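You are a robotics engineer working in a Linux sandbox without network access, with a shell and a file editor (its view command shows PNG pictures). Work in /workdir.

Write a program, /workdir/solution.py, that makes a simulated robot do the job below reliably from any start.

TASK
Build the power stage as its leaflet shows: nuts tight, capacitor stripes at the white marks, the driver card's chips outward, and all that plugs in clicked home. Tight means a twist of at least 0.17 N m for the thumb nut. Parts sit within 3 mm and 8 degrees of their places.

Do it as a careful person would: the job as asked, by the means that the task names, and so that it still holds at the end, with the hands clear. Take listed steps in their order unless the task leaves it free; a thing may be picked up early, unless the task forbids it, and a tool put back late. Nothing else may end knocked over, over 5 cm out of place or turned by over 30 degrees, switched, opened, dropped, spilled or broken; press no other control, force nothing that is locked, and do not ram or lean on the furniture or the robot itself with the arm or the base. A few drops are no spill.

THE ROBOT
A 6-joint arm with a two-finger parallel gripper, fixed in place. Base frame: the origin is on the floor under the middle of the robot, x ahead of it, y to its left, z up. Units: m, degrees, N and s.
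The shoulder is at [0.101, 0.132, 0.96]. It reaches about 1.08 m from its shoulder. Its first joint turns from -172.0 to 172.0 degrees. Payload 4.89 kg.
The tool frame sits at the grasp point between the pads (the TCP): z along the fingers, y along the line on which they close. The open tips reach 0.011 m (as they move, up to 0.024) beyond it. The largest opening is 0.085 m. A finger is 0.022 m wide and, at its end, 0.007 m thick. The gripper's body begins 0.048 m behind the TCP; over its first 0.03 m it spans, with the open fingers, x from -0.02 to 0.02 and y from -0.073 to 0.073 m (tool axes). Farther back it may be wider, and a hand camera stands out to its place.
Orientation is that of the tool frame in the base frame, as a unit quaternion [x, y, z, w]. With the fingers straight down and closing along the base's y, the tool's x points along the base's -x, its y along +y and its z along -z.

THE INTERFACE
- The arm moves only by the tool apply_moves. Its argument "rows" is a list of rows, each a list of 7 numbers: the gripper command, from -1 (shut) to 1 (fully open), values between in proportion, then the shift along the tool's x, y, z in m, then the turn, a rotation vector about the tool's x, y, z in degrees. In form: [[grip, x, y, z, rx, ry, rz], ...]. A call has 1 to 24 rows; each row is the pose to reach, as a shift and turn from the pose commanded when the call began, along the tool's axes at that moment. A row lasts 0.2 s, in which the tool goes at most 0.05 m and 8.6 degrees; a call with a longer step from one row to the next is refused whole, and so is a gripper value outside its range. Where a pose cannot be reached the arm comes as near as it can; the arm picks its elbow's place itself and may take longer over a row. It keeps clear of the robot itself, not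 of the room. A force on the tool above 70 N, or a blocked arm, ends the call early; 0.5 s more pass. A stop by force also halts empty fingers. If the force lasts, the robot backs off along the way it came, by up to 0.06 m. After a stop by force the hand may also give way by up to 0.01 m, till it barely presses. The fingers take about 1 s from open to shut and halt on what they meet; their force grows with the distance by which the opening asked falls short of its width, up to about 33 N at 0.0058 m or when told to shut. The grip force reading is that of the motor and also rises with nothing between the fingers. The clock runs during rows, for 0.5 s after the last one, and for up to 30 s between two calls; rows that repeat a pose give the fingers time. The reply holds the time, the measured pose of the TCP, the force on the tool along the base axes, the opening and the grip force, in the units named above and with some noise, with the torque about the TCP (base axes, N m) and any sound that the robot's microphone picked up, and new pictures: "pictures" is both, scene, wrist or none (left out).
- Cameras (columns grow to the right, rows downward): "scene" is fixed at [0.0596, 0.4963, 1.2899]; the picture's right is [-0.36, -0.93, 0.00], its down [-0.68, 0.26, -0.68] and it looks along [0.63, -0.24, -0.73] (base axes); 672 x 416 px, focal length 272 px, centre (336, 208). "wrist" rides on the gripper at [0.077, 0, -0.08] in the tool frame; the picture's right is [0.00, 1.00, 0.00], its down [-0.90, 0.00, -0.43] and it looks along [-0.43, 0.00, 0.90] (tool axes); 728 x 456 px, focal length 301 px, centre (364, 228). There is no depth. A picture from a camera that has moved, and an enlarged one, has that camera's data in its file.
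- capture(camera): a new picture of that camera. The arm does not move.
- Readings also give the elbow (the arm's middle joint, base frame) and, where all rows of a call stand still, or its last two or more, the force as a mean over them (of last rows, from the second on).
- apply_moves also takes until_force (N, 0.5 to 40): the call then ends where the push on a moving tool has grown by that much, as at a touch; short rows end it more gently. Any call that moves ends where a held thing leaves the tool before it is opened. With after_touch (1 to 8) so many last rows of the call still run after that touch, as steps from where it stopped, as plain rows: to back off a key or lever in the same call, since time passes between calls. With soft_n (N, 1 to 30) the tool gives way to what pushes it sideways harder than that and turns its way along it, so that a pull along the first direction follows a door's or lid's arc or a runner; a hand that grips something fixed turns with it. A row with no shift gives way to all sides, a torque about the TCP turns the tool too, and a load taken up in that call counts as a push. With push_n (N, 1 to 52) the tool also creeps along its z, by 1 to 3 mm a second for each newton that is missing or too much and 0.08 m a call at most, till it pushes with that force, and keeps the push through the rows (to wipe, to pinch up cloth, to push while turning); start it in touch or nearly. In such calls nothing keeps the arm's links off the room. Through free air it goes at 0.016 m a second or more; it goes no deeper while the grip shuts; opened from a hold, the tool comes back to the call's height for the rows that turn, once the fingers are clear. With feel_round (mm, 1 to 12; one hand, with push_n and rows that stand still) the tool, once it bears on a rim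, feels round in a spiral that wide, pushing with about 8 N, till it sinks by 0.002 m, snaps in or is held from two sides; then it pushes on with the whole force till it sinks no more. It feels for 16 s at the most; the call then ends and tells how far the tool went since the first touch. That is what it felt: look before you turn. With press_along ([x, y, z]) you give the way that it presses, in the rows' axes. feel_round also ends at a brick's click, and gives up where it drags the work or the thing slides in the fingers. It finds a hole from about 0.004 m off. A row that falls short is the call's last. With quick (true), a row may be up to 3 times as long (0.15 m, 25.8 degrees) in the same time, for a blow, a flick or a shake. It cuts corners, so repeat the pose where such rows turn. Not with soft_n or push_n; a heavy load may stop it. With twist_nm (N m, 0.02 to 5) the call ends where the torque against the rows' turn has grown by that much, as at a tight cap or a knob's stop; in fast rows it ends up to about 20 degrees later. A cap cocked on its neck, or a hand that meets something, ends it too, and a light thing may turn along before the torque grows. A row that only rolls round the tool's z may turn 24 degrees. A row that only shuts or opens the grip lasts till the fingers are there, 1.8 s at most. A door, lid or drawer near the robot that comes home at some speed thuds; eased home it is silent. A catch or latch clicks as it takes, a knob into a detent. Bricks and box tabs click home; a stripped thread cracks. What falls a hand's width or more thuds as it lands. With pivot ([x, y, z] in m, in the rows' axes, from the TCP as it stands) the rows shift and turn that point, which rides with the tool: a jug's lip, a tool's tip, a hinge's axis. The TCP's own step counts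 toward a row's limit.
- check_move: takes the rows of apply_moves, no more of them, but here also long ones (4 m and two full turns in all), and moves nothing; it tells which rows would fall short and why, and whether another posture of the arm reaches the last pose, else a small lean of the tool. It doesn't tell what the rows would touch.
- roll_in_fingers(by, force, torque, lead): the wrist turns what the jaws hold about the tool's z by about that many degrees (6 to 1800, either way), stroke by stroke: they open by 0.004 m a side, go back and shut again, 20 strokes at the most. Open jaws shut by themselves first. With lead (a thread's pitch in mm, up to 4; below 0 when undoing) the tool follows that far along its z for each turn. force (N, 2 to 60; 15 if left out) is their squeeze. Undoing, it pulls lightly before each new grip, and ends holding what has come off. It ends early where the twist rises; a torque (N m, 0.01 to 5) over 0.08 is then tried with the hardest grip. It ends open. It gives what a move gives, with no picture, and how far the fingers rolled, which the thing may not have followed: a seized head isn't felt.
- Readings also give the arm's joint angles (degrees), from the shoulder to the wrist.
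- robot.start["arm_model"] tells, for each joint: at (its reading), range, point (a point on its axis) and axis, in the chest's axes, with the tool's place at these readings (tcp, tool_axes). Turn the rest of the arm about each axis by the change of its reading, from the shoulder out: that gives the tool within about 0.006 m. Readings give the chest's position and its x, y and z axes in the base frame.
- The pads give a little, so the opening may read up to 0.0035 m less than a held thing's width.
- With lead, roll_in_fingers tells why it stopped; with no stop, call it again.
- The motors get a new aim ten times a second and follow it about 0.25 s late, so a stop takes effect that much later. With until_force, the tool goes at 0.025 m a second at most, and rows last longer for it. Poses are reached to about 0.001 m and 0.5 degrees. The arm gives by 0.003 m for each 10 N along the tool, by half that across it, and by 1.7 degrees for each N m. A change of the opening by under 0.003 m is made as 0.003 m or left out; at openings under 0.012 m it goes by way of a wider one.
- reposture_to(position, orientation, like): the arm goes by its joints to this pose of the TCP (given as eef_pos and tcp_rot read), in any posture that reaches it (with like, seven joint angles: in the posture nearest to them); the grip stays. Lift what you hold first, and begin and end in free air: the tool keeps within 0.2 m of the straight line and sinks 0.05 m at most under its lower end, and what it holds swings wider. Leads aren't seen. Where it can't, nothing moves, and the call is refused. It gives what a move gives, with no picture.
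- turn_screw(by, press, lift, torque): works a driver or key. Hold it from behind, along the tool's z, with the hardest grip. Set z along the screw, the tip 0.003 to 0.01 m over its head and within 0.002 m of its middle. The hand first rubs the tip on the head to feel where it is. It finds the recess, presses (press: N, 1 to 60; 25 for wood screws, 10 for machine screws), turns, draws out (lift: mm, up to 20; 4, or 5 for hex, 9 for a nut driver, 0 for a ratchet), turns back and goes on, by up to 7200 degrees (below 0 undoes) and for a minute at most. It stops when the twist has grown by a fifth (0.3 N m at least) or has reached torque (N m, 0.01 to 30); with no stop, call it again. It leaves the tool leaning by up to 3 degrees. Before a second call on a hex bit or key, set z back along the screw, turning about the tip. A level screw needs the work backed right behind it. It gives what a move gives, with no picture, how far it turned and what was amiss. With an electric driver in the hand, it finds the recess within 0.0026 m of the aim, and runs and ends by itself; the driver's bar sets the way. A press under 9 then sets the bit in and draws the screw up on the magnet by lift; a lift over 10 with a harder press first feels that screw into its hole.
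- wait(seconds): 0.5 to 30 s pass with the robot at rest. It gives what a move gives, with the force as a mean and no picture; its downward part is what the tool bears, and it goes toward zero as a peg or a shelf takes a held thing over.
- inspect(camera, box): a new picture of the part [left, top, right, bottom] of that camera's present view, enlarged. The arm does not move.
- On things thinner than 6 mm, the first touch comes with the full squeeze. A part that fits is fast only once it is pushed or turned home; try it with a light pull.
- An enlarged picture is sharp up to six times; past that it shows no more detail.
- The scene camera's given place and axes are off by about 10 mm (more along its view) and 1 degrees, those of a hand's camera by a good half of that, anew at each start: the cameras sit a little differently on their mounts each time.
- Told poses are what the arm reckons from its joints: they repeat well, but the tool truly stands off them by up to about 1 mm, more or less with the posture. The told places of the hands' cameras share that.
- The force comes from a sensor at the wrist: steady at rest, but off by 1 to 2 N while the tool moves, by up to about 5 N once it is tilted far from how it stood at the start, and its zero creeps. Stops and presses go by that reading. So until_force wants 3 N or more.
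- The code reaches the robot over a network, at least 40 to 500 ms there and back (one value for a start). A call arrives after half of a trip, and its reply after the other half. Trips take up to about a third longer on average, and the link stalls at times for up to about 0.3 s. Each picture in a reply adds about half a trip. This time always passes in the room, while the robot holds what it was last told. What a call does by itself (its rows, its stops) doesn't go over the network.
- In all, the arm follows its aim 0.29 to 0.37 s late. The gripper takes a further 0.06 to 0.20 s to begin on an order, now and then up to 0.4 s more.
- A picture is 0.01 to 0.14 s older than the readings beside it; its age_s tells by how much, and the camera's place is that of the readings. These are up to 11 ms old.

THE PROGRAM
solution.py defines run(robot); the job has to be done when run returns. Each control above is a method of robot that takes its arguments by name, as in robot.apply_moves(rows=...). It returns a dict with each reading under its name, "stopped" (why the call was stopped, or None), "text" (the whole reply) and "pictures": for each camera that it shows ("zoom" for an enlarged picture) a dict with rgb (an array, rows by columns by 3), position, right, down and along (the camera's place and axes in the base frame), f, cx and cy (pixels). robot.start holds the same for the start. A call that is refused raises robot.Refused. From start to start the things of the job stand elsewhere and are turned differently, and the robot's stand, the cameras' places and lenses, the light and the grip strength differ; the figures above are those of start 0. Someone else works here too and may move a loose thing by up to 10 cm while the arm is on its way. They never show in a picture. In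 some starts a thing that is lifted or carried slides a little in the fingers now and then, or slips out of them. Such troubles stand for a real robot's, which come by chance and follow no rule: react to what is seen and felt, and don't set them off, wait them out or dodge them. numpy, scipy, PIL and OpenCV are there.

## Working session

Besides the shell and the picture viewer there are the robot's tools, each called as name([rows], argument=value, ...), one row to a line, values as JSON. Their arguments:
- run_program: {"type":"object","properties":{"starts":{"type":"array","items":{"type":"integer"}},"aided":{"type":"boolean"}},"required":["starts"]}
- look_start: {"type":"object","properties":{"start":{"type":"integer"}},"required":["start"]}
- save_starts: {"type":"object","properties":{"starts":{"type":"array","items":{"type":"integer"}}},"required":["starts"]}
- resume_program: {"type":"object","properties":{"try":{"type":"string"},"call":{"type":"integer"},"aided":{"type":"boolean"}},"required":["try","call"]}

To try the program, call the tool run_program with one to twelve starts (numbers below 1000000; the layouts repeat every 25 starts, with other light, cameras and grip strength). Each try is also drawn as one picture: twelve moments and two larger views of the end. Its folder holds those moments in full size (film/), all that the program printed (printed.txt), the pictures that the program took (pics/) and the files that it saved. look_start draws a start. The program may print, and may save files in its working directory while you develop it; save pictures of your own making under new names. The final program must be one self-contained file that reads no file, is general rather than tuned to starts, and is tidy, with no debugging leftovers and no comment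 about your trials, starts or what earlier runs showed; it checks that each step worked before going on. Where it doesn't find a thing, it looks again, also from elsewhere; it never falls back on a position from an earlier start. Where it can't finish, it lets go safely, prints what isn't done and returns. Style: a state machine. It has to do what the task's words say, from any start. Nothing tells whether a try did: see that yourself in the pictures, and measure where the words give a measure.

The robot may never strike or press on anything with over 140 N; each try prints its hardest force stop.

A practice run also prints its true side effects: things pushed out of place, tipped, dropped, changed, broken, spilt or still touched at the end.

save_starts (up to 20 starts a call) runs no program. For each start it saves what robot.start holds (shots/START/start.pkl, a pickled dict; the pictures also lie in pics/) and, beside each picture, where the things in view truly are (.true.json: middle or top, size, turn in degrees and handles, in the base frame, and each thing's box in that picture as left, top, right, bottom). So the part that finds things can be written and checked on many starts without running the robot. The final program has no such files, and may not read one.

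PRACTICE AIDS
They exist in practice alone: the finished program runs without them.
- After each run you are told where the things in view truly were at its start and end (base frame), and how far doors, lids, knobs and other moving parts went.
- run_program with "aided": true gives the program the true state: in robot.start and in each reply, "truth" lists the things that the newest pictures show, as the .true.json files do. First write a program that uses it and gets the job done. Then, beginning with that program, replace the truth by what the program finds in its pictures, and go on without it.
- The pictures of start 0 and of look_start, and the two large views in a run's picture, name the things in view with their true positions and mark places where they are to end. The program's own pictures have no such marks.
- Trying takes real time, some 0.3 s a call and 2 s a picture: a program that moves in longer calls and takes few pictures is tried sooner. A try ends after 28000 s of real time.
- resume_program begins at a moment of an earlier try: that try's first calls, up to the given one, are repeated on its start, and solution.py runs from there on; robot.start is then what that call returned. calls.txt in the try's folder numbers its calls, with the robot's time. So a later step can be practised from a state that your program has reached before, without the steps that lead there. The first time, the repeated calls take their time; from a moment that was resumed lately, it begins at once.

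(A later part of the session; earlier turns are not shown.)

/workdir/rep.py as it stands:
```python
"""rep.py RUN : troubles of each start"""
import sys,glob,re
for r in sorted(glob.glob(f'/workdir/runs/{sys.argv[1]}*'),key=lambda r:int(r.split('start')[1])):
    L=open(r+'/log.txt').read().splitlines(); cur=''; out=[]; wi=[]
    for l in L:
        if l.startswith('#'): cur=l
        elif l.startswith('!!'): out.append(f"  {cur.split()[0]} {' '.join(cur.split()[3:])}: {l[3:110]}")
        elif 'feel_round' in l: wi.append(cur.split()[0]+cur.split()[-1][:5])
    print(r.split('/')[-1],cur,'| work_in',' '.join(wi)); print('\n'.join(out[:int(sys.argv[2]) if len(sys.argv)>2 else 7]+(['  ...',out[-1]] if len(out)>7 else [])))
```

```bash
cd /workdir && python3 rep.py 027 40; wc -l src/*.py
```

```text
027_start26 #730 t2131 FINISH fan | work_in #275nut
  #31 plate: DROP plate ('travel', 0.8706465837647064) [-106.   -1.  112.]
  #31 plate: ALIGN: dropped on purpose
  #80 module: DROP module ('travel', 1) [-104.   -2.  111.]
  #80 module: ALIGN: dropped on purpose
  #170 module: DROP module ('settle', 1) [-45.  -0.  93.]
  #170 module: ALIGN: dropped on purpose
  #244 nut: DROP nut ('travel', 0.7407269896946527) [-144.   -5.  139.]
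  #244 nut: ALIGN: dropped on purpose
  #373 red bar: DROP red bar ('travel', 1) [-45.  11. 123.]
  #373 red bar: ALIGN: dropped on purpose
  #547 relay: DROP relay ('travel', 0.5049757109394131) [ 376. -181.   53.]
  #547 relay: SET_DOWN: dropped on purpose
  #558 relay: LOCATE: no place to look from
  #560 relay: LOCATE: no place to look from
  #566 relay: LOCATE: no place to look from
  #568 relay: LOCATE: no place to look from
  #598 relay: LOCATE: no place to look from
  #600 relay: LOCATE: no place to look from
  #606 relay: The relay is not where it was.
  #618 relay: The relay is not where it was.
  #626 relay: LOCATE: no place to look from
  #628 relay: LOCATE: no place to look from
  #628 relay: GIVE UP relay
  #639 transformer: DROP transformer ('travel', 0.4260495737268475) [219. -10. 137.]
  #639 transformer: ALIGN: dropped on purpose
  #730 fan: The power stage is built.
  ...
  #730 fan: The power stage is built.
027_start28 #768 t2282 FINISH fan | work_in 
  #53 plate: DROP plate ('settle', 1) [-45.   0.  85.]
  #53 plate: ALIGN: dropped on purpose
  #83 module: DROP module ('travel', 0.9174478360233324) [-105.   -1.  119.]
  #83 module: ALIGN: dropped on purpose
  #127 module: DROP module ('travel', 0.9814941751829567) [-45.   1. 111.]
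  #127 module: ALIGN: dropped on purpose
  #187 nut: DROP nut ('settle', 1) [-104.   40.   91.]
  #187 nut: ALIGN: dropped on purpose
  #212 nut: The nut is not where it was.
  #328 red bar: DROP red bar ('travel', 0.3769242749902134) [ 114. -125.  138.]
  #328 red bar: ALIGN: dropped on purpose
  #414 capacitor: DROP capacitor ('travel', 0.2280510317061312) [ 390. -134.   86.]
  #414 capacitor: SET_DOWN: dropped on purpose
  #493 capacitor: DROP capacitor ('travel', 0.8387825432298497) [ 71.  -1. 134.]
  #493 capacitor: ALIGN: dropped on purpose
  #695 card: DROP card ('travel', 0.7532466494711271) [143. -60. 127.]
  #695 card: ALIGN: dropped on purpose
  #768 fan: The power stage is built.
  ...
  #768 fan: The power stage is built.
027_start32 #1467 t3118 FINISH  | work_in #699fan #714fan #774fan #789fan #820fan #833fan #884fan #897fan #1326capac
  #31 plate: DROP plate ('settle', 1) [-105.   -0.   84.]
  #31 plate: ALIGN: dropped on purpose
  #72 plate: DROP plate ('travel', 0.17575403071290496) [-345.   40.   82.]
  #72 plate: ALIGN: dropped on purpose
  #128 module: DROP module ('travel', 0.7016289839596634) [-137.  -29.  119.]
  #128 module: ALIGN: dropped on purpose
  #161 module: The module is not where it was.
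  #189 module: The module is not where it was.
  #237 module: The module is not where it was.
  #245 module: The module is not where it was.
  #305 module: The module is not where it was.
  #321 module: GIVE UP module
  #451 capacitor: SET_DOWN: the part slipped in the fingers
  #553 transformer: DROP transformer ('travel', 0.880545820670535) [ 284. -168.   80.]
  #553 transformer: SET_DOWN: dropped on purpose
  #568 transformer: The transformer does not show where it should.
  #571 transformer: The transformer is not where it was.
  #651 fan: DROP fan ('settle', 1) [-166.    1.   88.]
  #651 fan: ALIGN: dropped on purpose
  #699 fan: INSERT: the fan does not go in
  #714 fan: INSERT: the fan does not go in
  #739 fan: ALIGN: the fan does not show in the fingers as it should
  #774 fan: INSERT: the fan does not go in
  #789 fan: INSERT: the fan does not go in
  #820 fan: INSERT: the fan does not go in
  #833 fan: INSERT: the fan does not go in
  #839 fan: ALIGN: the arm was stopped: stopped in row 5: the force on the tool passed its limit at 70 N (the readings 
  #884 fan: INSERT: the fan does not go in
  #897 fan: INSERT: the fan does not go in
  #901 fan: GIVE UP fan
  #905 : The module does not show in its place.
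  #925 module: GRASP: the fingers met something beside the module
  #943 module: The module is not where it was.
  #968 module: CHECK: the module does not sit in its place
  #1202 module: GIVE UP module
  #1202 : The capacitor does not show in its place.
  #1235 capacitor: CHECK: the capacitor does not sit in its place
  #1278 capacitor: CHECK: the capacitor does not sit in its place
  #1297 capacitor: GRASP: the capacitor is caught
  #1334 capacitor: The capacitor does not show in its place.
  ...
  #1467 : The power stage is built.
027_start34 #752 t2166 FINISH fan | work_in 
  #31 plate: DROP plate ('settle', 1) [-105.    0.   77.]
  #31 plate: ALIGN: dropped on purpose
  #86 module: DROP module ('settle', 1) [-105.   -0.   90.]
  #86 module: ALIGN: dropped on purpose
  #120 module: DROP module ('settle', 1) [-45.  -0.  96.]
  #120 module: ALIGN: dropped on purpose
  #182 nut: DROP nut ('settle', 1) [-105.   39.   97.]
  #182 nut: ALIGN: dropped on purpose
  #255 nut: DROP nut ('settle', 1) [-45.  41.  94.]
  #255 nut: ALIGN: dropped on purpose
  #297 red bar: DROP red bar ('travel', 0.36330327107819416) [  60. -108.  137.]
  #297 red bar: ALIGN: dropped on purpose
  #421 capacitor: DROP capacitor ('travel', 0.8604270300813599) [ 210. -150.   82.]
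  #421 capacitor: SET_DOWN: dropped on purpose
  #485 capacitor: DROP capacitor ('travel', 0.10784257061127765) [ 248. -165.   87.]
  #485 capacitor: SET_DOWN: dropped on purpose
  #690 card: DROP card ('travel', 1) [143. -59.  80.]
  #690 card: ALIGN: dropped on purpose
  #752 fan: The power stage is built.
  ...
  #752 fan: The power stage is built.
027_start37 #1192 t3289 FINISH  | work_in #936card #979fan #994fan #1007fan #1040fan #1053fan #1066fan #1106fan #1119fan #1132fan #1167fan #1180fan
  #31 plate: ALIGN: the part slipped in the fingers
  #64 plate: GRASP: the fingers did not close on the plate
  #76 plate: GRASP: the fingers did not close on the plate
  #88 plate: GRASP: the fingers did not close on the plate
  #100 plate: GRASP: the fingers did not close on the plate
  #112 plate: GRASP: the fingers did not close on the plate
  #120 plate: LOCATE: no way to take the plate
  #126 plate: LOCATE: no way to take the plate
  #132 plate: LOCATE: no way to take the plate
  #138 plate: LOCATE: no way to take the plate
  #144 plate: LOCATE: no way to take the plate
  #150 plate: LOCATE: no way to take the plate
  #154 plate: GIVE UP plate
  #165 capacitor: DROP capacitor ('travel', 0.8610664489514669) [ 389. -105.   79.]
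  #165 capacitor: SET_DOWN: dropped on purpose
  #246 capacitor: DROP capacitor ('travel', 0.8656741993945584) [ 71.  -0. 133.]
  #246 capacitor: ALIGN: dropped on purpose
  #290 capacitor: ALIGN: the capacitor does not show in the fingers as it should
  #298 capacitor: ALIGN: the capacitor does not show in the fingers as it should
  #302 capacitor: ALIGN: the capacitor does not show in the fingers as it should
  #332 capacitor: INSERT: the capacitor does not go in
  #337 capacitor: ALIGN: the capacitor does not show in the fingers as it should
  #341 capacitor: ALIGN: the capacitor does not show in the fingers as it should
  #364 capacitor: ALIGN: the capacitor does not show in the fingers as it should
  #374 capacitor: SET_DOWN: the capacitor did not meet the board where it should
  #406 capacitor: INSERT: the capacitor does not go in
  #413 capacitor: ALIGN: the capacitor does not show in the fingers as it should
  #415 capacitor: GIVE UP capacitor
  #451 capacitor: SET_DOWN: the part slipped in the fingers
  #504 capacitor: SET_DOWN: the part slipped in the fingers
  #625 capacitor: SET_DOWN: the part slipped in the fingers
  #767 capacitor: SET_DOWN: the part slipped in the fingers
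  #785 capacitor: GIVE UP capacitor
  #879 transformer: DROP transformer ('travel', 0.41473966708294874) [227.   5. 138.]
  #879 transformer: ALIGN: dropped on purpose
  #979 fan: INSERT: the fan does not go in
  #994 fan: INSERT: the fan does not go in
  #1007 fan: INSERT: the fan does not go in
  #1040 fan: INSERT: the fan does not go in
  #1053 fan: INSERT: the fan does not go in
  ...
  #1192 : The power stage is built.
027_start42 #606 t1316 FINISH fan | work_in #59plate
  #31 plate: DROP plate ('travel', 0.8728933181122107) [-104.    0.  110.]
  #31 plate: ALIGN: dropped on purpose
  #66 plate: The plate is not where it was.
  #102 plate: The plate is not where it was.
  #227 plate: GIVE UP plate
  #430 relay: LOCATE: no way to take the relay
  #436 relay: LOCATE: no way to take the relay
  #442 relay: LOCATE: no way to take the relay
  #448 relay: LOCATE: no way to take the relay
  #454 relay: LOCATE: no way to take the relay
  #460 relay: LOCATE: no way to take the relay
  #466 relay: LOCATE: no way to take the relay
  #472 relay: LOCATE: no way to take the relay
  #478 relay: LOCATE: no way to take the relay
  #484 relay: LOCATE: no way to take the relay
  #490 relay: LOCATE: no way to take the relay
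  #494 relay: GIVE UP relay
  #544 card: DROP card ('settle', 1) [143. -60.  63.]
  #544 card: ALIGN: dropped on purpose
  #606 fan: The power stage is built.
  ...
  #606 fan: The power stage is built.
027_start43 #821 t2324 FINISH fan | work_in #590capac #677relay #806fan
  #31 plate: DROP plate ('settle', 1) [-106.   -1.   84.]
  #31 plate: ALIGN: dropped on purpose
  #274 nut: DROP nut ('travel', 0.18990188169872851) [-229. -165.  152.]
  #274 nut: ALIGN: dropped on purpose
  #285 nut: LOCATE: no way to take the nut
  #291 nut: LOCATE: no way to take the nut
  #297 nut: LOCATE: no way to take the nut
  #303 nut: LOCATE: no way to take the nut
  #309 nut: LOCATE: no way to take the nut
  #315 nut: LOCATE: no way to take the nut
  #321 nut: LOCATE: no way to take the nut
  #327 nut: LOCATE: no way to take the nut
  #333 nut: LOCATE: no way to take the nut
  #339 nut: LOCATE: no way to take the nut
  #343 nut: GIVE UP nut
  #371 red bar: DROP red bar ('travel', 0.39514179793231174) [-325. -147.   93.]
  #371 red bar: SET_DOWN: dropped on purpose
  #418 blue bar: DROP blue bar ('travel', 0.47142028059269714) [  44. -130.  138.]
  #418 blue bar: ALIGN: dropped on purpose
  #561 capacitor: DROP capacitor ('travel', 1) [ 72. -47.  76.]
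  #561 capacitor: ALIGN: dropped on purpose
  #644 relay: DROP relay ('settle', 1) [143.  -9.  59.]
  #644 relay: ALIGN: dropped on purpose
  #759 fan: DROP fan ('travel', 1) [-164.    0.   93.]
  #759 fan: ALIGN: dropped on purpose
  #821 fan: The power stage is built.
  ...
  #821 fan: The power stage is built.
027_start44 #891 t2450 FINISH fan | work_in 
  #31 plate: DROP plate ('travel', 1) [-104.    0.   95.]
  #31 plate: ALIGN: dropped on purpose
  #70 plate: DROP plate ('travel', 1) [-44.  -1.  95.]
  #70 plate: ALIGN: dropped on purpose
  #212 nut: DROP nut ('settle', 1) [-44. -41. 101.]
  #212 nut: ALIGN: dropped on purpose
  #252 nut: DROP nut ('travel', 0.7152976526540971) [-56.   2. 137.]
  #252 nut: ALIGN: dropped on purpose
  #328 red bar: DROP red bar ('travel', 1) [-45.  11. 123.]
  #328 red bar: ALIGN: dropped on purpose
  #368 red bar: SET_DOWN: the part slipped in the fingers
  #467 capacitor: ALIGN: the part slipped in the fingers
  #528 capacitor: DROP capacitor ('travel', 0.5981830564532012) [158. -57. 134.]
  #528 capacitor: ALIGN: dropped on purpose
  #617 relay: DROP relay ('travel', 0.20048026177204883) [411. -73. 112.]
  #617 relay: SET_DOWN: dropped on purpose
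  #680 transformer: SET_DOWN: the part slipped in the fingers
  #698 transformer: DROP transformer ('settle', 1) [143.  45.  62.]
  #698 transformer: ALIGN: dropped on purpose
  #748 card: DROP card ('travel', 0.4845152732695668) [244.  12. 129.]
  #748 card: ALIGN: dropped on purpose
  #759 card: LOCATE: no way to take the card
  #765 card: LOCATE: no way to take the card
  #771 card: LOCATE: no way to take the card
  #777 card: LOCATE: no way to take the card
  #783 card: LOCATE: no way to take the card
  #789 card: LOCATE: no way to take the card
  #795 card: LOCATE: no way to take the card
  #801 card: LOCATE: no way to take the card
  #807 card: LOCATE: no way to take the card
  #813 card: LOCATE: no way to take the card
  #817 card: GIVE UP card
  #828 fan: DROP fan ('travel', 0.559160498464884) [-272.   29.  105.]
  #828 fan: ALIGN: dropped on purpose
  #891 fan: The power stage is built.
  ...
  #891 fan: The power stage is built.
  131 src/a_geom.py
  168 src/b_shapes.py
  173 src/c_models.py
  180 src/d_vision.py
  292 src/e_find.py
   83 src/f_hand.py
  173 src/g_arm.py
   51 src/h_eyes.py
  229 src/i_plan.py
  457 src/j_job.py
 1937 total
```

```bash
cd /workdir && cat src/j_job.py
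```

```text
# ---------------------------------------------------------------- the job

class State(Enum):
    FIND_BENCH = auto()
    CALIBRATE = auto()
    SURVEY = auto()
    CHOOSE = auto()
    SEARCH = auto()
    LOCATE = auto()
    GRASP = auto()
    SET_DOWN = auto()
    ALIGN = auto()
    INSERT = auto()
    PRESS = auto()
    TIGHTEN = auto()
    CHECK = auto()
    RECOVER = auto()
    PUT_ASIDE = auto()
    INSPECT = auto()
    FINISH = auto()


STEPS_PER_SEAT, TROUBLES_PER_SEAT, STEPS_BEFORE_SEATS = 80, 10, 12
NUT_TORQUE = 0.24
SEARCH_PLACES = [np.array([x, y, 0.0]) for x in range(-450, 451, 180) for y in (-140, 50)]


def springs(shift, turn, along=np.eye(3), about=np.eye(3), lever=np.zeros(3)):
    """The stiffness that holds a fit to its prior, from the spreads expected along and about axes at a lever from its middle."""
    M = np.block([[along.T, along.T @ np.radians(np.cross(np.eye(3), lever)).T], [np.zeros((3, 3)), about.T]])
    return M.T @ np.diag(1 / np.square([*shift, *turn])) @ M


class Job:
    """The state machine. Each state is the method of its name, and returns the next state."""

    def __init__(self, robot):
        self.robot, self.arm, self.stock = robot, Arm(robot), Stock()
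        self.seats, self.rng = [replace(seat) for seat in SEATS], np.random.default_rng(0)
        self.seat = self.part = self.move = None
        self.held = None           # the part in the fingers, in the tool frame
        self.lost = np.zeros(3)    # where a part that is missing was last known
        self.views, self.searched, self.tried = [], [], []
        self.steps = self.troubles = self.misses = 0

    def run(self, state=State.FIND_BENCH):
        while state:
            state = self.step(state)

    def step(self, state):
        counter, limit = (self.seat, STEPS_PER_SEAT) if self.seat else (self, STEPS_BEFORE_SEATS)
        counter.steps += 1
        if counter.steps > limit or self.troubles > TROUBLES_PER_SEAT:
            state = State.FINISH
        try:
            return getattr(self, state.name.lower())()
        except (Trouble, self.robot.Refused) as trouble:
            print(f"{state.name}: {trouble}")
            self.troubles += 1
            return None if state is State.FINISH else State.RECOVER if self.seat else State.FIND_BENCH

    # ------------------------------------------------------------ looking

    def look_from(self, T, zoom, row):
        self.arm.asked = OPEN
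        self.arm.travel(self.arm.raised(T, 0), self.stock.room())
        return self.arm.picture(zoom, row)

    def two_views(self, body, distance=240, zoom=2.5, row=190):
        """Views of a body from two sides about a right angle apart; after troubles, the sides vary."""
        arm, room, target = self.arm, self.stock.room(), body.centre
        points = apply(body.T, body.shape.skin[0][:40])
        others = [other for other in self.stock.bodies(body) if other is not BENCH and other.distance(target[None])[0] > 0]
        options = []
        for turn in range(-135, 136, 15):
            for lean, farther in ((32, 0), (42, 0), (20, 20), (32, 60)):
                T = arm.aim(target, rot(Z, turn) @ arm.outward(target), lean, distance + farther, row)
                if arm.joints(T) is not None and room.hand_clearance(T, OPEN, 22) >= 22:
                    hidden = np.any([other.hides(points, (T @ arm.camera)[:3, 3]) for other in others], axis=0).mean()
                    cost = 60 * hidden + 0.3 * abs(lean - 32) + 0.1 * farther + (turn / 45) ** 2
                    options.append((cost + 15 * min(self.troubles, 2) * self.rng.random(), turn, T))
        if not options:
            raise Trouble("no place to look from")
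        pairs = [(a[0] + b[0] + 0.4 * abs(b[1] - a[1] - 90), a[2], b[2]) for a in options for b in options]
        poses = min(pairs, key=lambda pair: pair[0])[1:]
        return [self.look_from(T, zoom, row) for T in sorted(poses, key=lambda T: gap(T, arm.tool)[1])]

    def seen(self, part, views, give=(0.2, 0.15)):
        """The part as its edges show it near its pose, given how freely it may rise and tip; None if it is not there."""
        search, fit = self.stock.search(part.kind, views, part), Part(part.kind, part.T)
        rise, tip = give
        fit_edges(fit, views, search.depths, prior=(part.T, springs((1, 1, rise), (tip, tip, 1.5 * tip))))
        search.rate(fit)
        there = fit.plain or fit.edges > 0.6 and fit.colour > -0.5
        return fit if there and np.linalg.norm(fit.centre - part.centre) < 3.5 else None

    def find_bench(self):
        arm = self.arm
        hints = [heading(middle - PCB_MIDDLE[0] * rot(Z, heading(middle) - 90)[:, 0])
                 for middle, _ in likely_boards(View(self.robot.start["pictures"]["scene"]))[:1]]
        for turn in hints + [45, -45, 0, 80, -80, 115, -115]:
            arm.station = pose(rot(Z, turn) @ (780, 0, BOARD_HEIGHT), rot(Z, turn - 90))
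            for target, distance in (((40, 0, 0), 450), ((0, 0, 0), 560)):
                view = self.look_from(arm.aim(np.array(target), Y, 17, distance, 150), 1.7, 150)
                found = chassis_in(view)
                if found is not None:
                    arm.station, self.views = pose(found[:3, 3], rot(Z, heading(found[:3, 0]))), [view]
                    return State.CALIBRATE
        print("The chassis was not found.")
        return State.FINISH

    def calibrate(self):
        arm, misfit = self.arm, np.inf
        for turn, lean in ((75, 25), (0, 50), (-75, 25), (0, 10), (40, 40), (-40, 40), (0, 30)):
            view = self.look_from(arm.aim(np.array([10, 0, 20.0]), rot(Z, turn) @ Y, lean, 330, 150), 1.7, 150)
            if chassis_in(view, view.told @ inv(view.T)) is not None:
                self.views.append(view)
                arm.station, arm.mount, misfit = calibrate(self.views, arm.station, arm.mount)
            if len(self.views) >= 5 and misfit < 0.7:
                return State.SURVEY
        raise Trouble("the views of the chassis do not agree")

    def survey(self):
        arm, views = self.arm, []
        for x in (-440, -220, 0, 220, 440):
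            target = np.array([x, -75, 0.0])
            views.append(self.look_from(arm.aim(target, unit(2 * Y + arm.outward(target)), 15, 520, 150), 1.7, 150))
        self.stock.update(views)
        return State.CHOOSE

    def search(self):
        """Looks at one more stretch of the bench, outward from where the missing part was last known."""
        lost = np.clip(self.lost, (-520, -190, 0), (520, 90, 0))
        places = [place for place in (lost, *SEARCH_PLACES) if all(np.linalg.norm(place - done) > 60 for done in self.searched)]
        if not places:
            places, self.searched, self.stock.doubted, self.troubles = [lost], [], [], self.troubles + 1
        place = min(places, key=lambda place: np.linalg.norm(place - lost))
        self.searched.append(place)
        self.stock.update(self.two_views(Part(self.seat.kind, pose(place + ground_level(place) * Z)), 330, 1.7, 150))
        return State.CHOOSE

    # ------------------------------------------------------------ taking a part

    def choose(self):
        seat = next((seat for seat in self.seats if seat.part is None), None)
        if seat is None:
            return State.INSPECT
        self.seat = seat
        parts = [part for part in self.stock.loose if part.kind == seat.kind]
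        if not parts or len(self.searched) < 4 and any(self.stock.missing(kind) > 0 for kind in KINDS):
            return State.SEARCH
        self.part = min(parts, key=self.effort) if len(parts) > 1 else parts[0]
        return State.LOCATE

    def plan(self, part, grip=None):
        return Planner(self.arm, self.stock, part, self.seat if part.kind == self.seat.kind else None, self.tried, grip).plan()

    def effort(self, part):
        move = self.plan(part)
        return -1 if sits_in(part, self.seat, 8, 15) else move.cost + 30 * (not move.seated) if move else 1e3

    def locate(self):
        stock, old = self.stock, self.part
        stock.doubted.append(old)
        if stock.doubts(old) > 2:
            stock.loose.remove(old)
            return State.CHOOSE
        views = self.two_views(old)
        stock.loose.remove(old)
        search = stock.search(old.kind, views)
        fits = [search.polish(search.refine(Part(old.kind, old.T), (4, 3, 3, 2, 1.5, 1, 1, 0.7, 0.5))), search.find(old.centre)]
        part = self.part = max((fit for fit in fits if fit and fit.plain), key=lambda fit: fit.score, default=None)
        stock.loose += [part] if part else []
        stock.update(views, part)
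        if part is None:
            print(f"The {old.kind} is not where it was.")
            self.lost, self.troubles = old.centre, self.troubles + 1
            return State.CHOOSE
        stock.doubted.pop()
        if not self.seat.clicks and sits_in(part, self.seat, 7 if part.kind == "nut" else 2) and self.troubles < 3:
            stock.loose.remove(part)
            return State.TIGHTEN if part.kind == "nut" else State.CHECK
        self.move = self.plan(part)
        if self.move:
            return State.GRASP
        self.part = self.in_the_way(part)
        return State.LOCATE

    def in_the_way(self, part):
        """A loose neighbour that has to be moved before the part can be taken."""
        spacing = lambda other: other.distance(apply(part.T, part.shape.cloud)).min()
        near = sorted((other for other in self.stock.loose if other is not part and spacing(other) < 90), key=spacing)
        near = [other for other in near if other.kind not in ("plate", "card")]
        for away in [[other] for other in near] + [near]:
            stock = Stock([other for other in self.stock.loose if other not in away], self.stock.mounted)
            if Planner(self.arm, stock, part, self.seat if part.kind == self.seat.kind else None).plan():
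                for other in filter(self.plan, away):
                    return other
        raise Trouble(f"no way to take the {part.kind}")

    def grasp(self):
        arm, part, grip = self.arm, self.part, self.move.grip
        self.tried.append(part.T @ grip.T)
        arm.travel(backed(part.T @ grip.T, Planner.APPROACH), self.stock.room())
        seen = self.seen(part, [arm.picture(2, 250)])
        if not seen:
            print(f"The {part.kind} does not show where it should.")
            self.troubles += 1
            return State.LOCATE
        part.T = seen.T
        T = part.T @ grip.T
        arm.grip(self.move.opening)
        if arm.feel(backed(T, 6), 7, 8) or arm.feel(T, 7) and gap(arm.tool, T)[0] > 2.5:
            raise Trouble(f"the fingers met something beside the {part.kind}")
        if part.top - ground_level(part.centre) < 4:
            arm.feel(shifted(T, -7 * Z), 5, 1.5)
        arm.grip(0)
        if not max(grip.hold.width - 4.5, 1) < arm.opening < grip.hold.width + 2.5:
            raise Trouble(f"the fingers did not close on the {part.kind}")
        self.tried.pop()
        self.stock.loose.remove(part)
        self.held, arm.load, self.misses, self.searched = Part(part.kind, inv(arm.tool) @ part.T), arm.opening, 0, []
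        self.held.T[1, 3] = inv(grip.T)[1, 3]
        if arm.feel(shifted(arm.tool, 22 * Z), 10):
            self.let_go()
            if sits_in(part, self.seat):
                return State.CHECK
            self.stock.loose.append(part)
            self.tried.append(T)
            raise Trouble(f"the {part.kind} is caught")
        return State.ALIGN if self.move.seated else State.SET_DOWN

    # ------------------------------------------------------------ holding a part

    def sight(self):
        """Fits the part in the fingers anew and returns the view. Unless it has slid, it keeps its height."""
        arm, kind, axes = self.arm, self.held.kind, self.arm.tool[:3, :3]
        view = arm.picture(1.5 if self.held.shape.radius > 50 else 2, 290)
        depth, pads = view.render([CHASSIS, *self.stock.mounted])[0], arm.tool @ pose((tip_reach(arm.opening) - 6) * Z)
        expected = Part(kind, arm.tool @ self.held.T)
        lever = pads[:3, 3] - expected.centre
        loose = springs((3, 0.7, 3), (0.7, 6, 0.7), axes, axes, lever)
        steady = springs((0.8, 0.8, 0.2), (0.5, 0.5 + 0.1 * np.linalg.norm(lever[:2]), 0.5), about=axes, lever=lever)

        def fitted(stiffness, reaches, shift=(0, 0, 0), turn=0):
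            part = Part(kind, pads @ pose(shift, rot(Y, turn)) @ inv(pads) @ expected.T)
            part.edges = fit_edges(part, [view], [depth], (*reaches, 1.5, 1, 1, 0.7, 0.5, 0.5, 0.4, 0.3), (part.T, stiffness))
            return part

        def roughly(part):
            return fit_edges(Body(part.shape, part.T), [view], [depth], (1,), (part.T, steady))

        best = max((fitted(steady, (1.5,), y * Y) for y in (0, -0.8, 0.8)), key=lambda part: part.edges)
        rival = fitted(loose, (4, 4, 3, 2, 2, 1.5))
        if rival.edges > best.edges + 0.12 or np.linalg.norm(best.centre - expected.centre) > 2.5:
            best = rival
        if best.edges < 0.78:
            downs = [-R[2] * (1, 0, 1) for R in (axes, self.part.T[:3, :3] @ self.held.T[:3, :3].T)]
            rival = max((fitted(loose, (4, 4, 3, 2, 2, 1.5), far * down, turn) for down in downs[:1 + (angle(*downs) > 15)]
                         for far in range(-5, 26, 5) for turn in range(-24, 25, 12)), key=lambda part: part.edges)
            if rival.edges + roughly(rival) > best.edges + roughly(best) + 0.24:
                best = rival
        if best.edges < 0.35:
            raise Trouble(f"the {kind} does not show in the fingers as it should")
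        self.held = Part(kind, inv(arm.tool) @ best.T)
        self.held.edges = best.edges
        return view

    def seat_offset(self, view):
        """The shift at which the view shows the seat, against where the arm reckons it."""
        chassis = Body(CHASSIS.shape, np.eye(4))
        depth = view.render([Body(self.held.shape, self.arm.tool @ self.held.T), *self.stock.mounted])[0]
        prior = np.eye(4), springs((1, 1, 0.3), (0.02, 0.02, 0.05))
        fit_edges(chassis, [view], [depth], (1.5, 1.5, 1, 1, 0.7, 0.5, 0.5, 0.4), prior)
        return apply(chassis.T, self.seat.place) - self.seat.place

    def has_slid(self):
        """Whether the part sits so differently in the fingers that the move had to be planned anew."""
        grip = Grip(self.move.grip.hold, inv(self.held.T), 0)
        far, turn = gap(grip.T, self.move.grip.T)
        if far < 3 and turn < 6:
            return False
        move = self.plan(Part(self.held.kind, self.arm.tool @ self.held.T), grip)
        if not move:
            self.misses += 3
            raise Trouble(f"the {self.held.kind} has slid too far in the fingers")
        self.move = move
        return True

    def tool_for(self, goal):
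        """The tool pose that brings the held part to the goal."""
        if self.held.kind == "nut":
            planned = goal @ self.move.grip.T
            axis = planned[:3, :3] @ self.held.T[:3, 2]
            R = rot(np.cross(axis, goal[:3, 2]) + 1e-9 * X, angle(axis, goal[:3, 2])) @ planned[:3, :3]
            return pose(goal[:3, 3] - R @ self.held.T[:3, 3], R)
        return goal @ inv(self.held.T)

    def height(self):
        """How far the held part is above its goal."""
        return (self.arm.tool @ self.held.T)[2, 3] - self.move.goal[2, 3]

    def let_go(self):
        arm = self.arm
        self.lost, self.held = arm.tool[:3, 3], None
        arm.grip(min(self.move.grip.hold.width + Planner.RELEASE, OPEN))
        arm.move(backed(arm.tool, Planner.APPROACH), 8)

    def set_down(self):
        arm, goal, kind = self.arm, self.move.goal, self.held.kind
        arm.travel(self.tool_for(shifted(goal, 30 * Z)), self.stock.room(), self.held)
        self.sight()
        if self.has_slid():
            return State.ALIGN if self.move.seated else State.SET_DOWN
        arm.feel(self.tool_for(shifted(goal, 6 * Z)), 6, 6)
        for force in (4, 6, 7):
            if self.height() > 2.2:
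                arm.feel(self.tool_for(shifted(goal, -6 * Z)), force, 1.5)
        if not -5 < self.height() < 6:
            raise Trouble(f"the {kind} did not meet the board where it should")
        self.part = Part(kind, arm.tool @ self.held.T)
        self.stock.loose.append(self.part)
        self.tried.append(arm.tool)
        self.let_go()
        return State.LOCATE if kind == self.seat.kind else State.CHOOSE

    # ------------------------------------------------------------ mounting it

    def align(self):
        arm, lead, goal = self.arm, self.seat.lead, self.move.goal
        arm.travel(self.tool_for(shifted(goal, (lead + 25) * Z)), self.stock.room(), self.held)
        offset = self.seat_offset(self.sight())
        if self.has_slid():
            return State.ALIGN if self.move.seated else State.SET_DOWN
        arm.settle(self.tool_for(shifted(goal, offset + (lead + 3) * Z)), 1)
        offset = self.seat_offset(self.sight())
        arm.settle(self.tool_for(shifted(goal, offset + (lead + 2) * Z)))
        return State.INSERT

    def insert(self):
        arm, seat, goal = self.arm, self.seat, self.move.goal
        lower = lambda: arm.feel(shifted(arm.tool, -(self.height() + 4 * (seat.kind != "plate")) * Z), 6, 1.5)
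        arm.clicked = False
        lower()
        if self.height() > (seat.lead - 1.5 if seat.clicks else seat.rest + 2.5):
            arm.work_in(9)
            if not arm.clicked:
                arm.move(self.tool_for(pose((arm.tool @ self.held.T)[:3, 3], goal[:3, :3])))
                lower()
        if not seat.rest - 2.8 < self.height() < (seat.lead + 0.3 if seat.clicks else seat.rest + 2.8):
            raise Trouble(f"the {seat.kind} does not go in")
        if seat.clicks:
            return State.PRESS
        self.let_go()
        return State.TIGHTEN if seat.kind == "nut" else State.CHECK

    def press(self):
        for force in (28, 38):
            if not self.arm.clicked:
                self.arm.push(force)
        if not self.arm.clicked:
            raise Trouble(f"the {self.seat.kind} did not click home")
        self.let_go()
        return State.CHECK

    def tighten(self):
        arm, room = self.arm, self.stock.room()
        nut = Part("nut", pose(np.array(self.seat.place) + self.seat.rest * Z))
        at = np.array(self.seat.place) + (35.3 + tip_reach(24)) * Z
        T = min((pose(at, frame(side * X, -Z)) for side in (1, -1)), key=lambda T: T[:3, 0] @ arm.outward(at))
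        arm.asked, self.lost = 36, nut.centre
        arm.travel(shifted(T, 40 * Z), Room([*self.stock.bodies(), nut]))
        if not self.seen(nut, [arm.picture(2, 250)], (3, 1)):
            raise Trouble("the nut does not stand on its stud")
        if arm.feel(T, 7):
            raise Trouble("the fingers met something beside the nut")
        for _ in range(6):
            arm.note(self.robot.roll_in_fingers(by=720, force=25, torque=NUT_TORQUE, lead=0.7))
            if "torque" in (arm.reply["stopped"] or ""):
                arm.move(shifted(arm.tool, 40 * Z), 10)
                return State.CHECK
            arm.move(pose(at, arm.tool[:3, :3]))
        raise Trouble("the nut does not get tight")

    def in_place(self, part, seat, views):
        fit = self.seen(part, views, (1, 0.7))
        return fit is not None and sits_in(fit, seat)

    def check(self):
        seat = self.seat
        part = Part(seat.kind, pose(seat.place))
        self.lost = part.centre
        if not (self.in_place(part, seat, [self.arm.picture(2, 250)]) or self.in_place(part, seat, self.two_views(part))):
            raise Trouble(f"the {seat.kind} does not sit in its place")
        seat.part, self.troubles, self.tried = part, 0, []
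        self.stock.mounted.append(part)
        return State.CHOOSE

    # ------------------------------------------------------------ troubles, and the end

    def recover(self):
        """Backs away. A part that is still held as it should be gets another try."""
        arm = self.arm
        if self.held:
            self.lost, as_before = arm.tool[:3, 3], arm.load is not None
            arm.grip(0)
            if arm.opening > 1:
                arm.load, self.misses = arm.opening, self.misses + 1
                arm.feel(shifted(arm.tool, 20 * Z), 25)
                return State.ALIGN if as_before and self.move.seated and self.misses < 3 else State.PUT_ASIDE
            self.held = None
        else:
            arm.grip(min(max(arm.asked, arm.opening + 8), OPEN))
        arm.feel(backed(arm.tool, Planner.APPROACH), 15, 8)
        return State.CHOOSE

    def put_aside(self):
        """Lowers what is in the fingers onto a free place of the board, however it hangs, to be found and taken anew."""
        arm, room = self.arm, self.stock.room()
        spots = Planner(arm, self.stock, Part(self.held.kind, arm.tool @ self.held.T), None).spots
        poses = [pose(spot + 26 * Z, frame(rot(Z, turn) @ X, -Z)) for _, spot in spots for turn in range(0, 360, 30)]
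        poses = [T for T in poses if arm.joints(T) is not None and room.hand_clearance(T, arm.opening + 8) > 2
                 and room.body_clearance(Body(self.held.shape, T @ self.held.T), standing=True) > 5]
        if poses:
            T = min(poses[:12], key=lambda T: gap(T, arm.tool)[1])
            arm.travel(shifted(T, 90 * Z), room, self.held)
        arm.feel(shifted(arm.tool, (10 - arm.tool[2, 3]) * Z), 4)
        self.let_go()
        return State.CHOOSE

    def inspect(self):
        """Looks the whole stage over; a part that has left its place is to be mounted again."""
        views = self.two_views(CHASSIS, 330, 1.7, 150)
        for seat in self.seats:
            part = seat.part
            if seat.kind != "plate" and not (self.in_place(part, seat, views) or self.in_place(part, seat, self.two_views(part))):
                print(f"The {seat.kind} does not show in its place.")
                self.stock.mounted.remove(part)
                seat.part, self.lost = None, part.centre
                return State.CHOOSE
        return State.FINISH

    def finish(self):
        arm = self.arm
        undone = [seat.kind for seat in self.seats if seat.part is None]
        print("Not done: " + ", ".join(undone) + "." if undone else "The power stage is built.")
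        if self.held:
            arm.feel(shifted(arm.tool, 20 * Z), 25)
            self.put_aside()
        arm.move(arm.raised(arm.tool, 200))
        return None


def run(robot):
    Job(robot).run()
```

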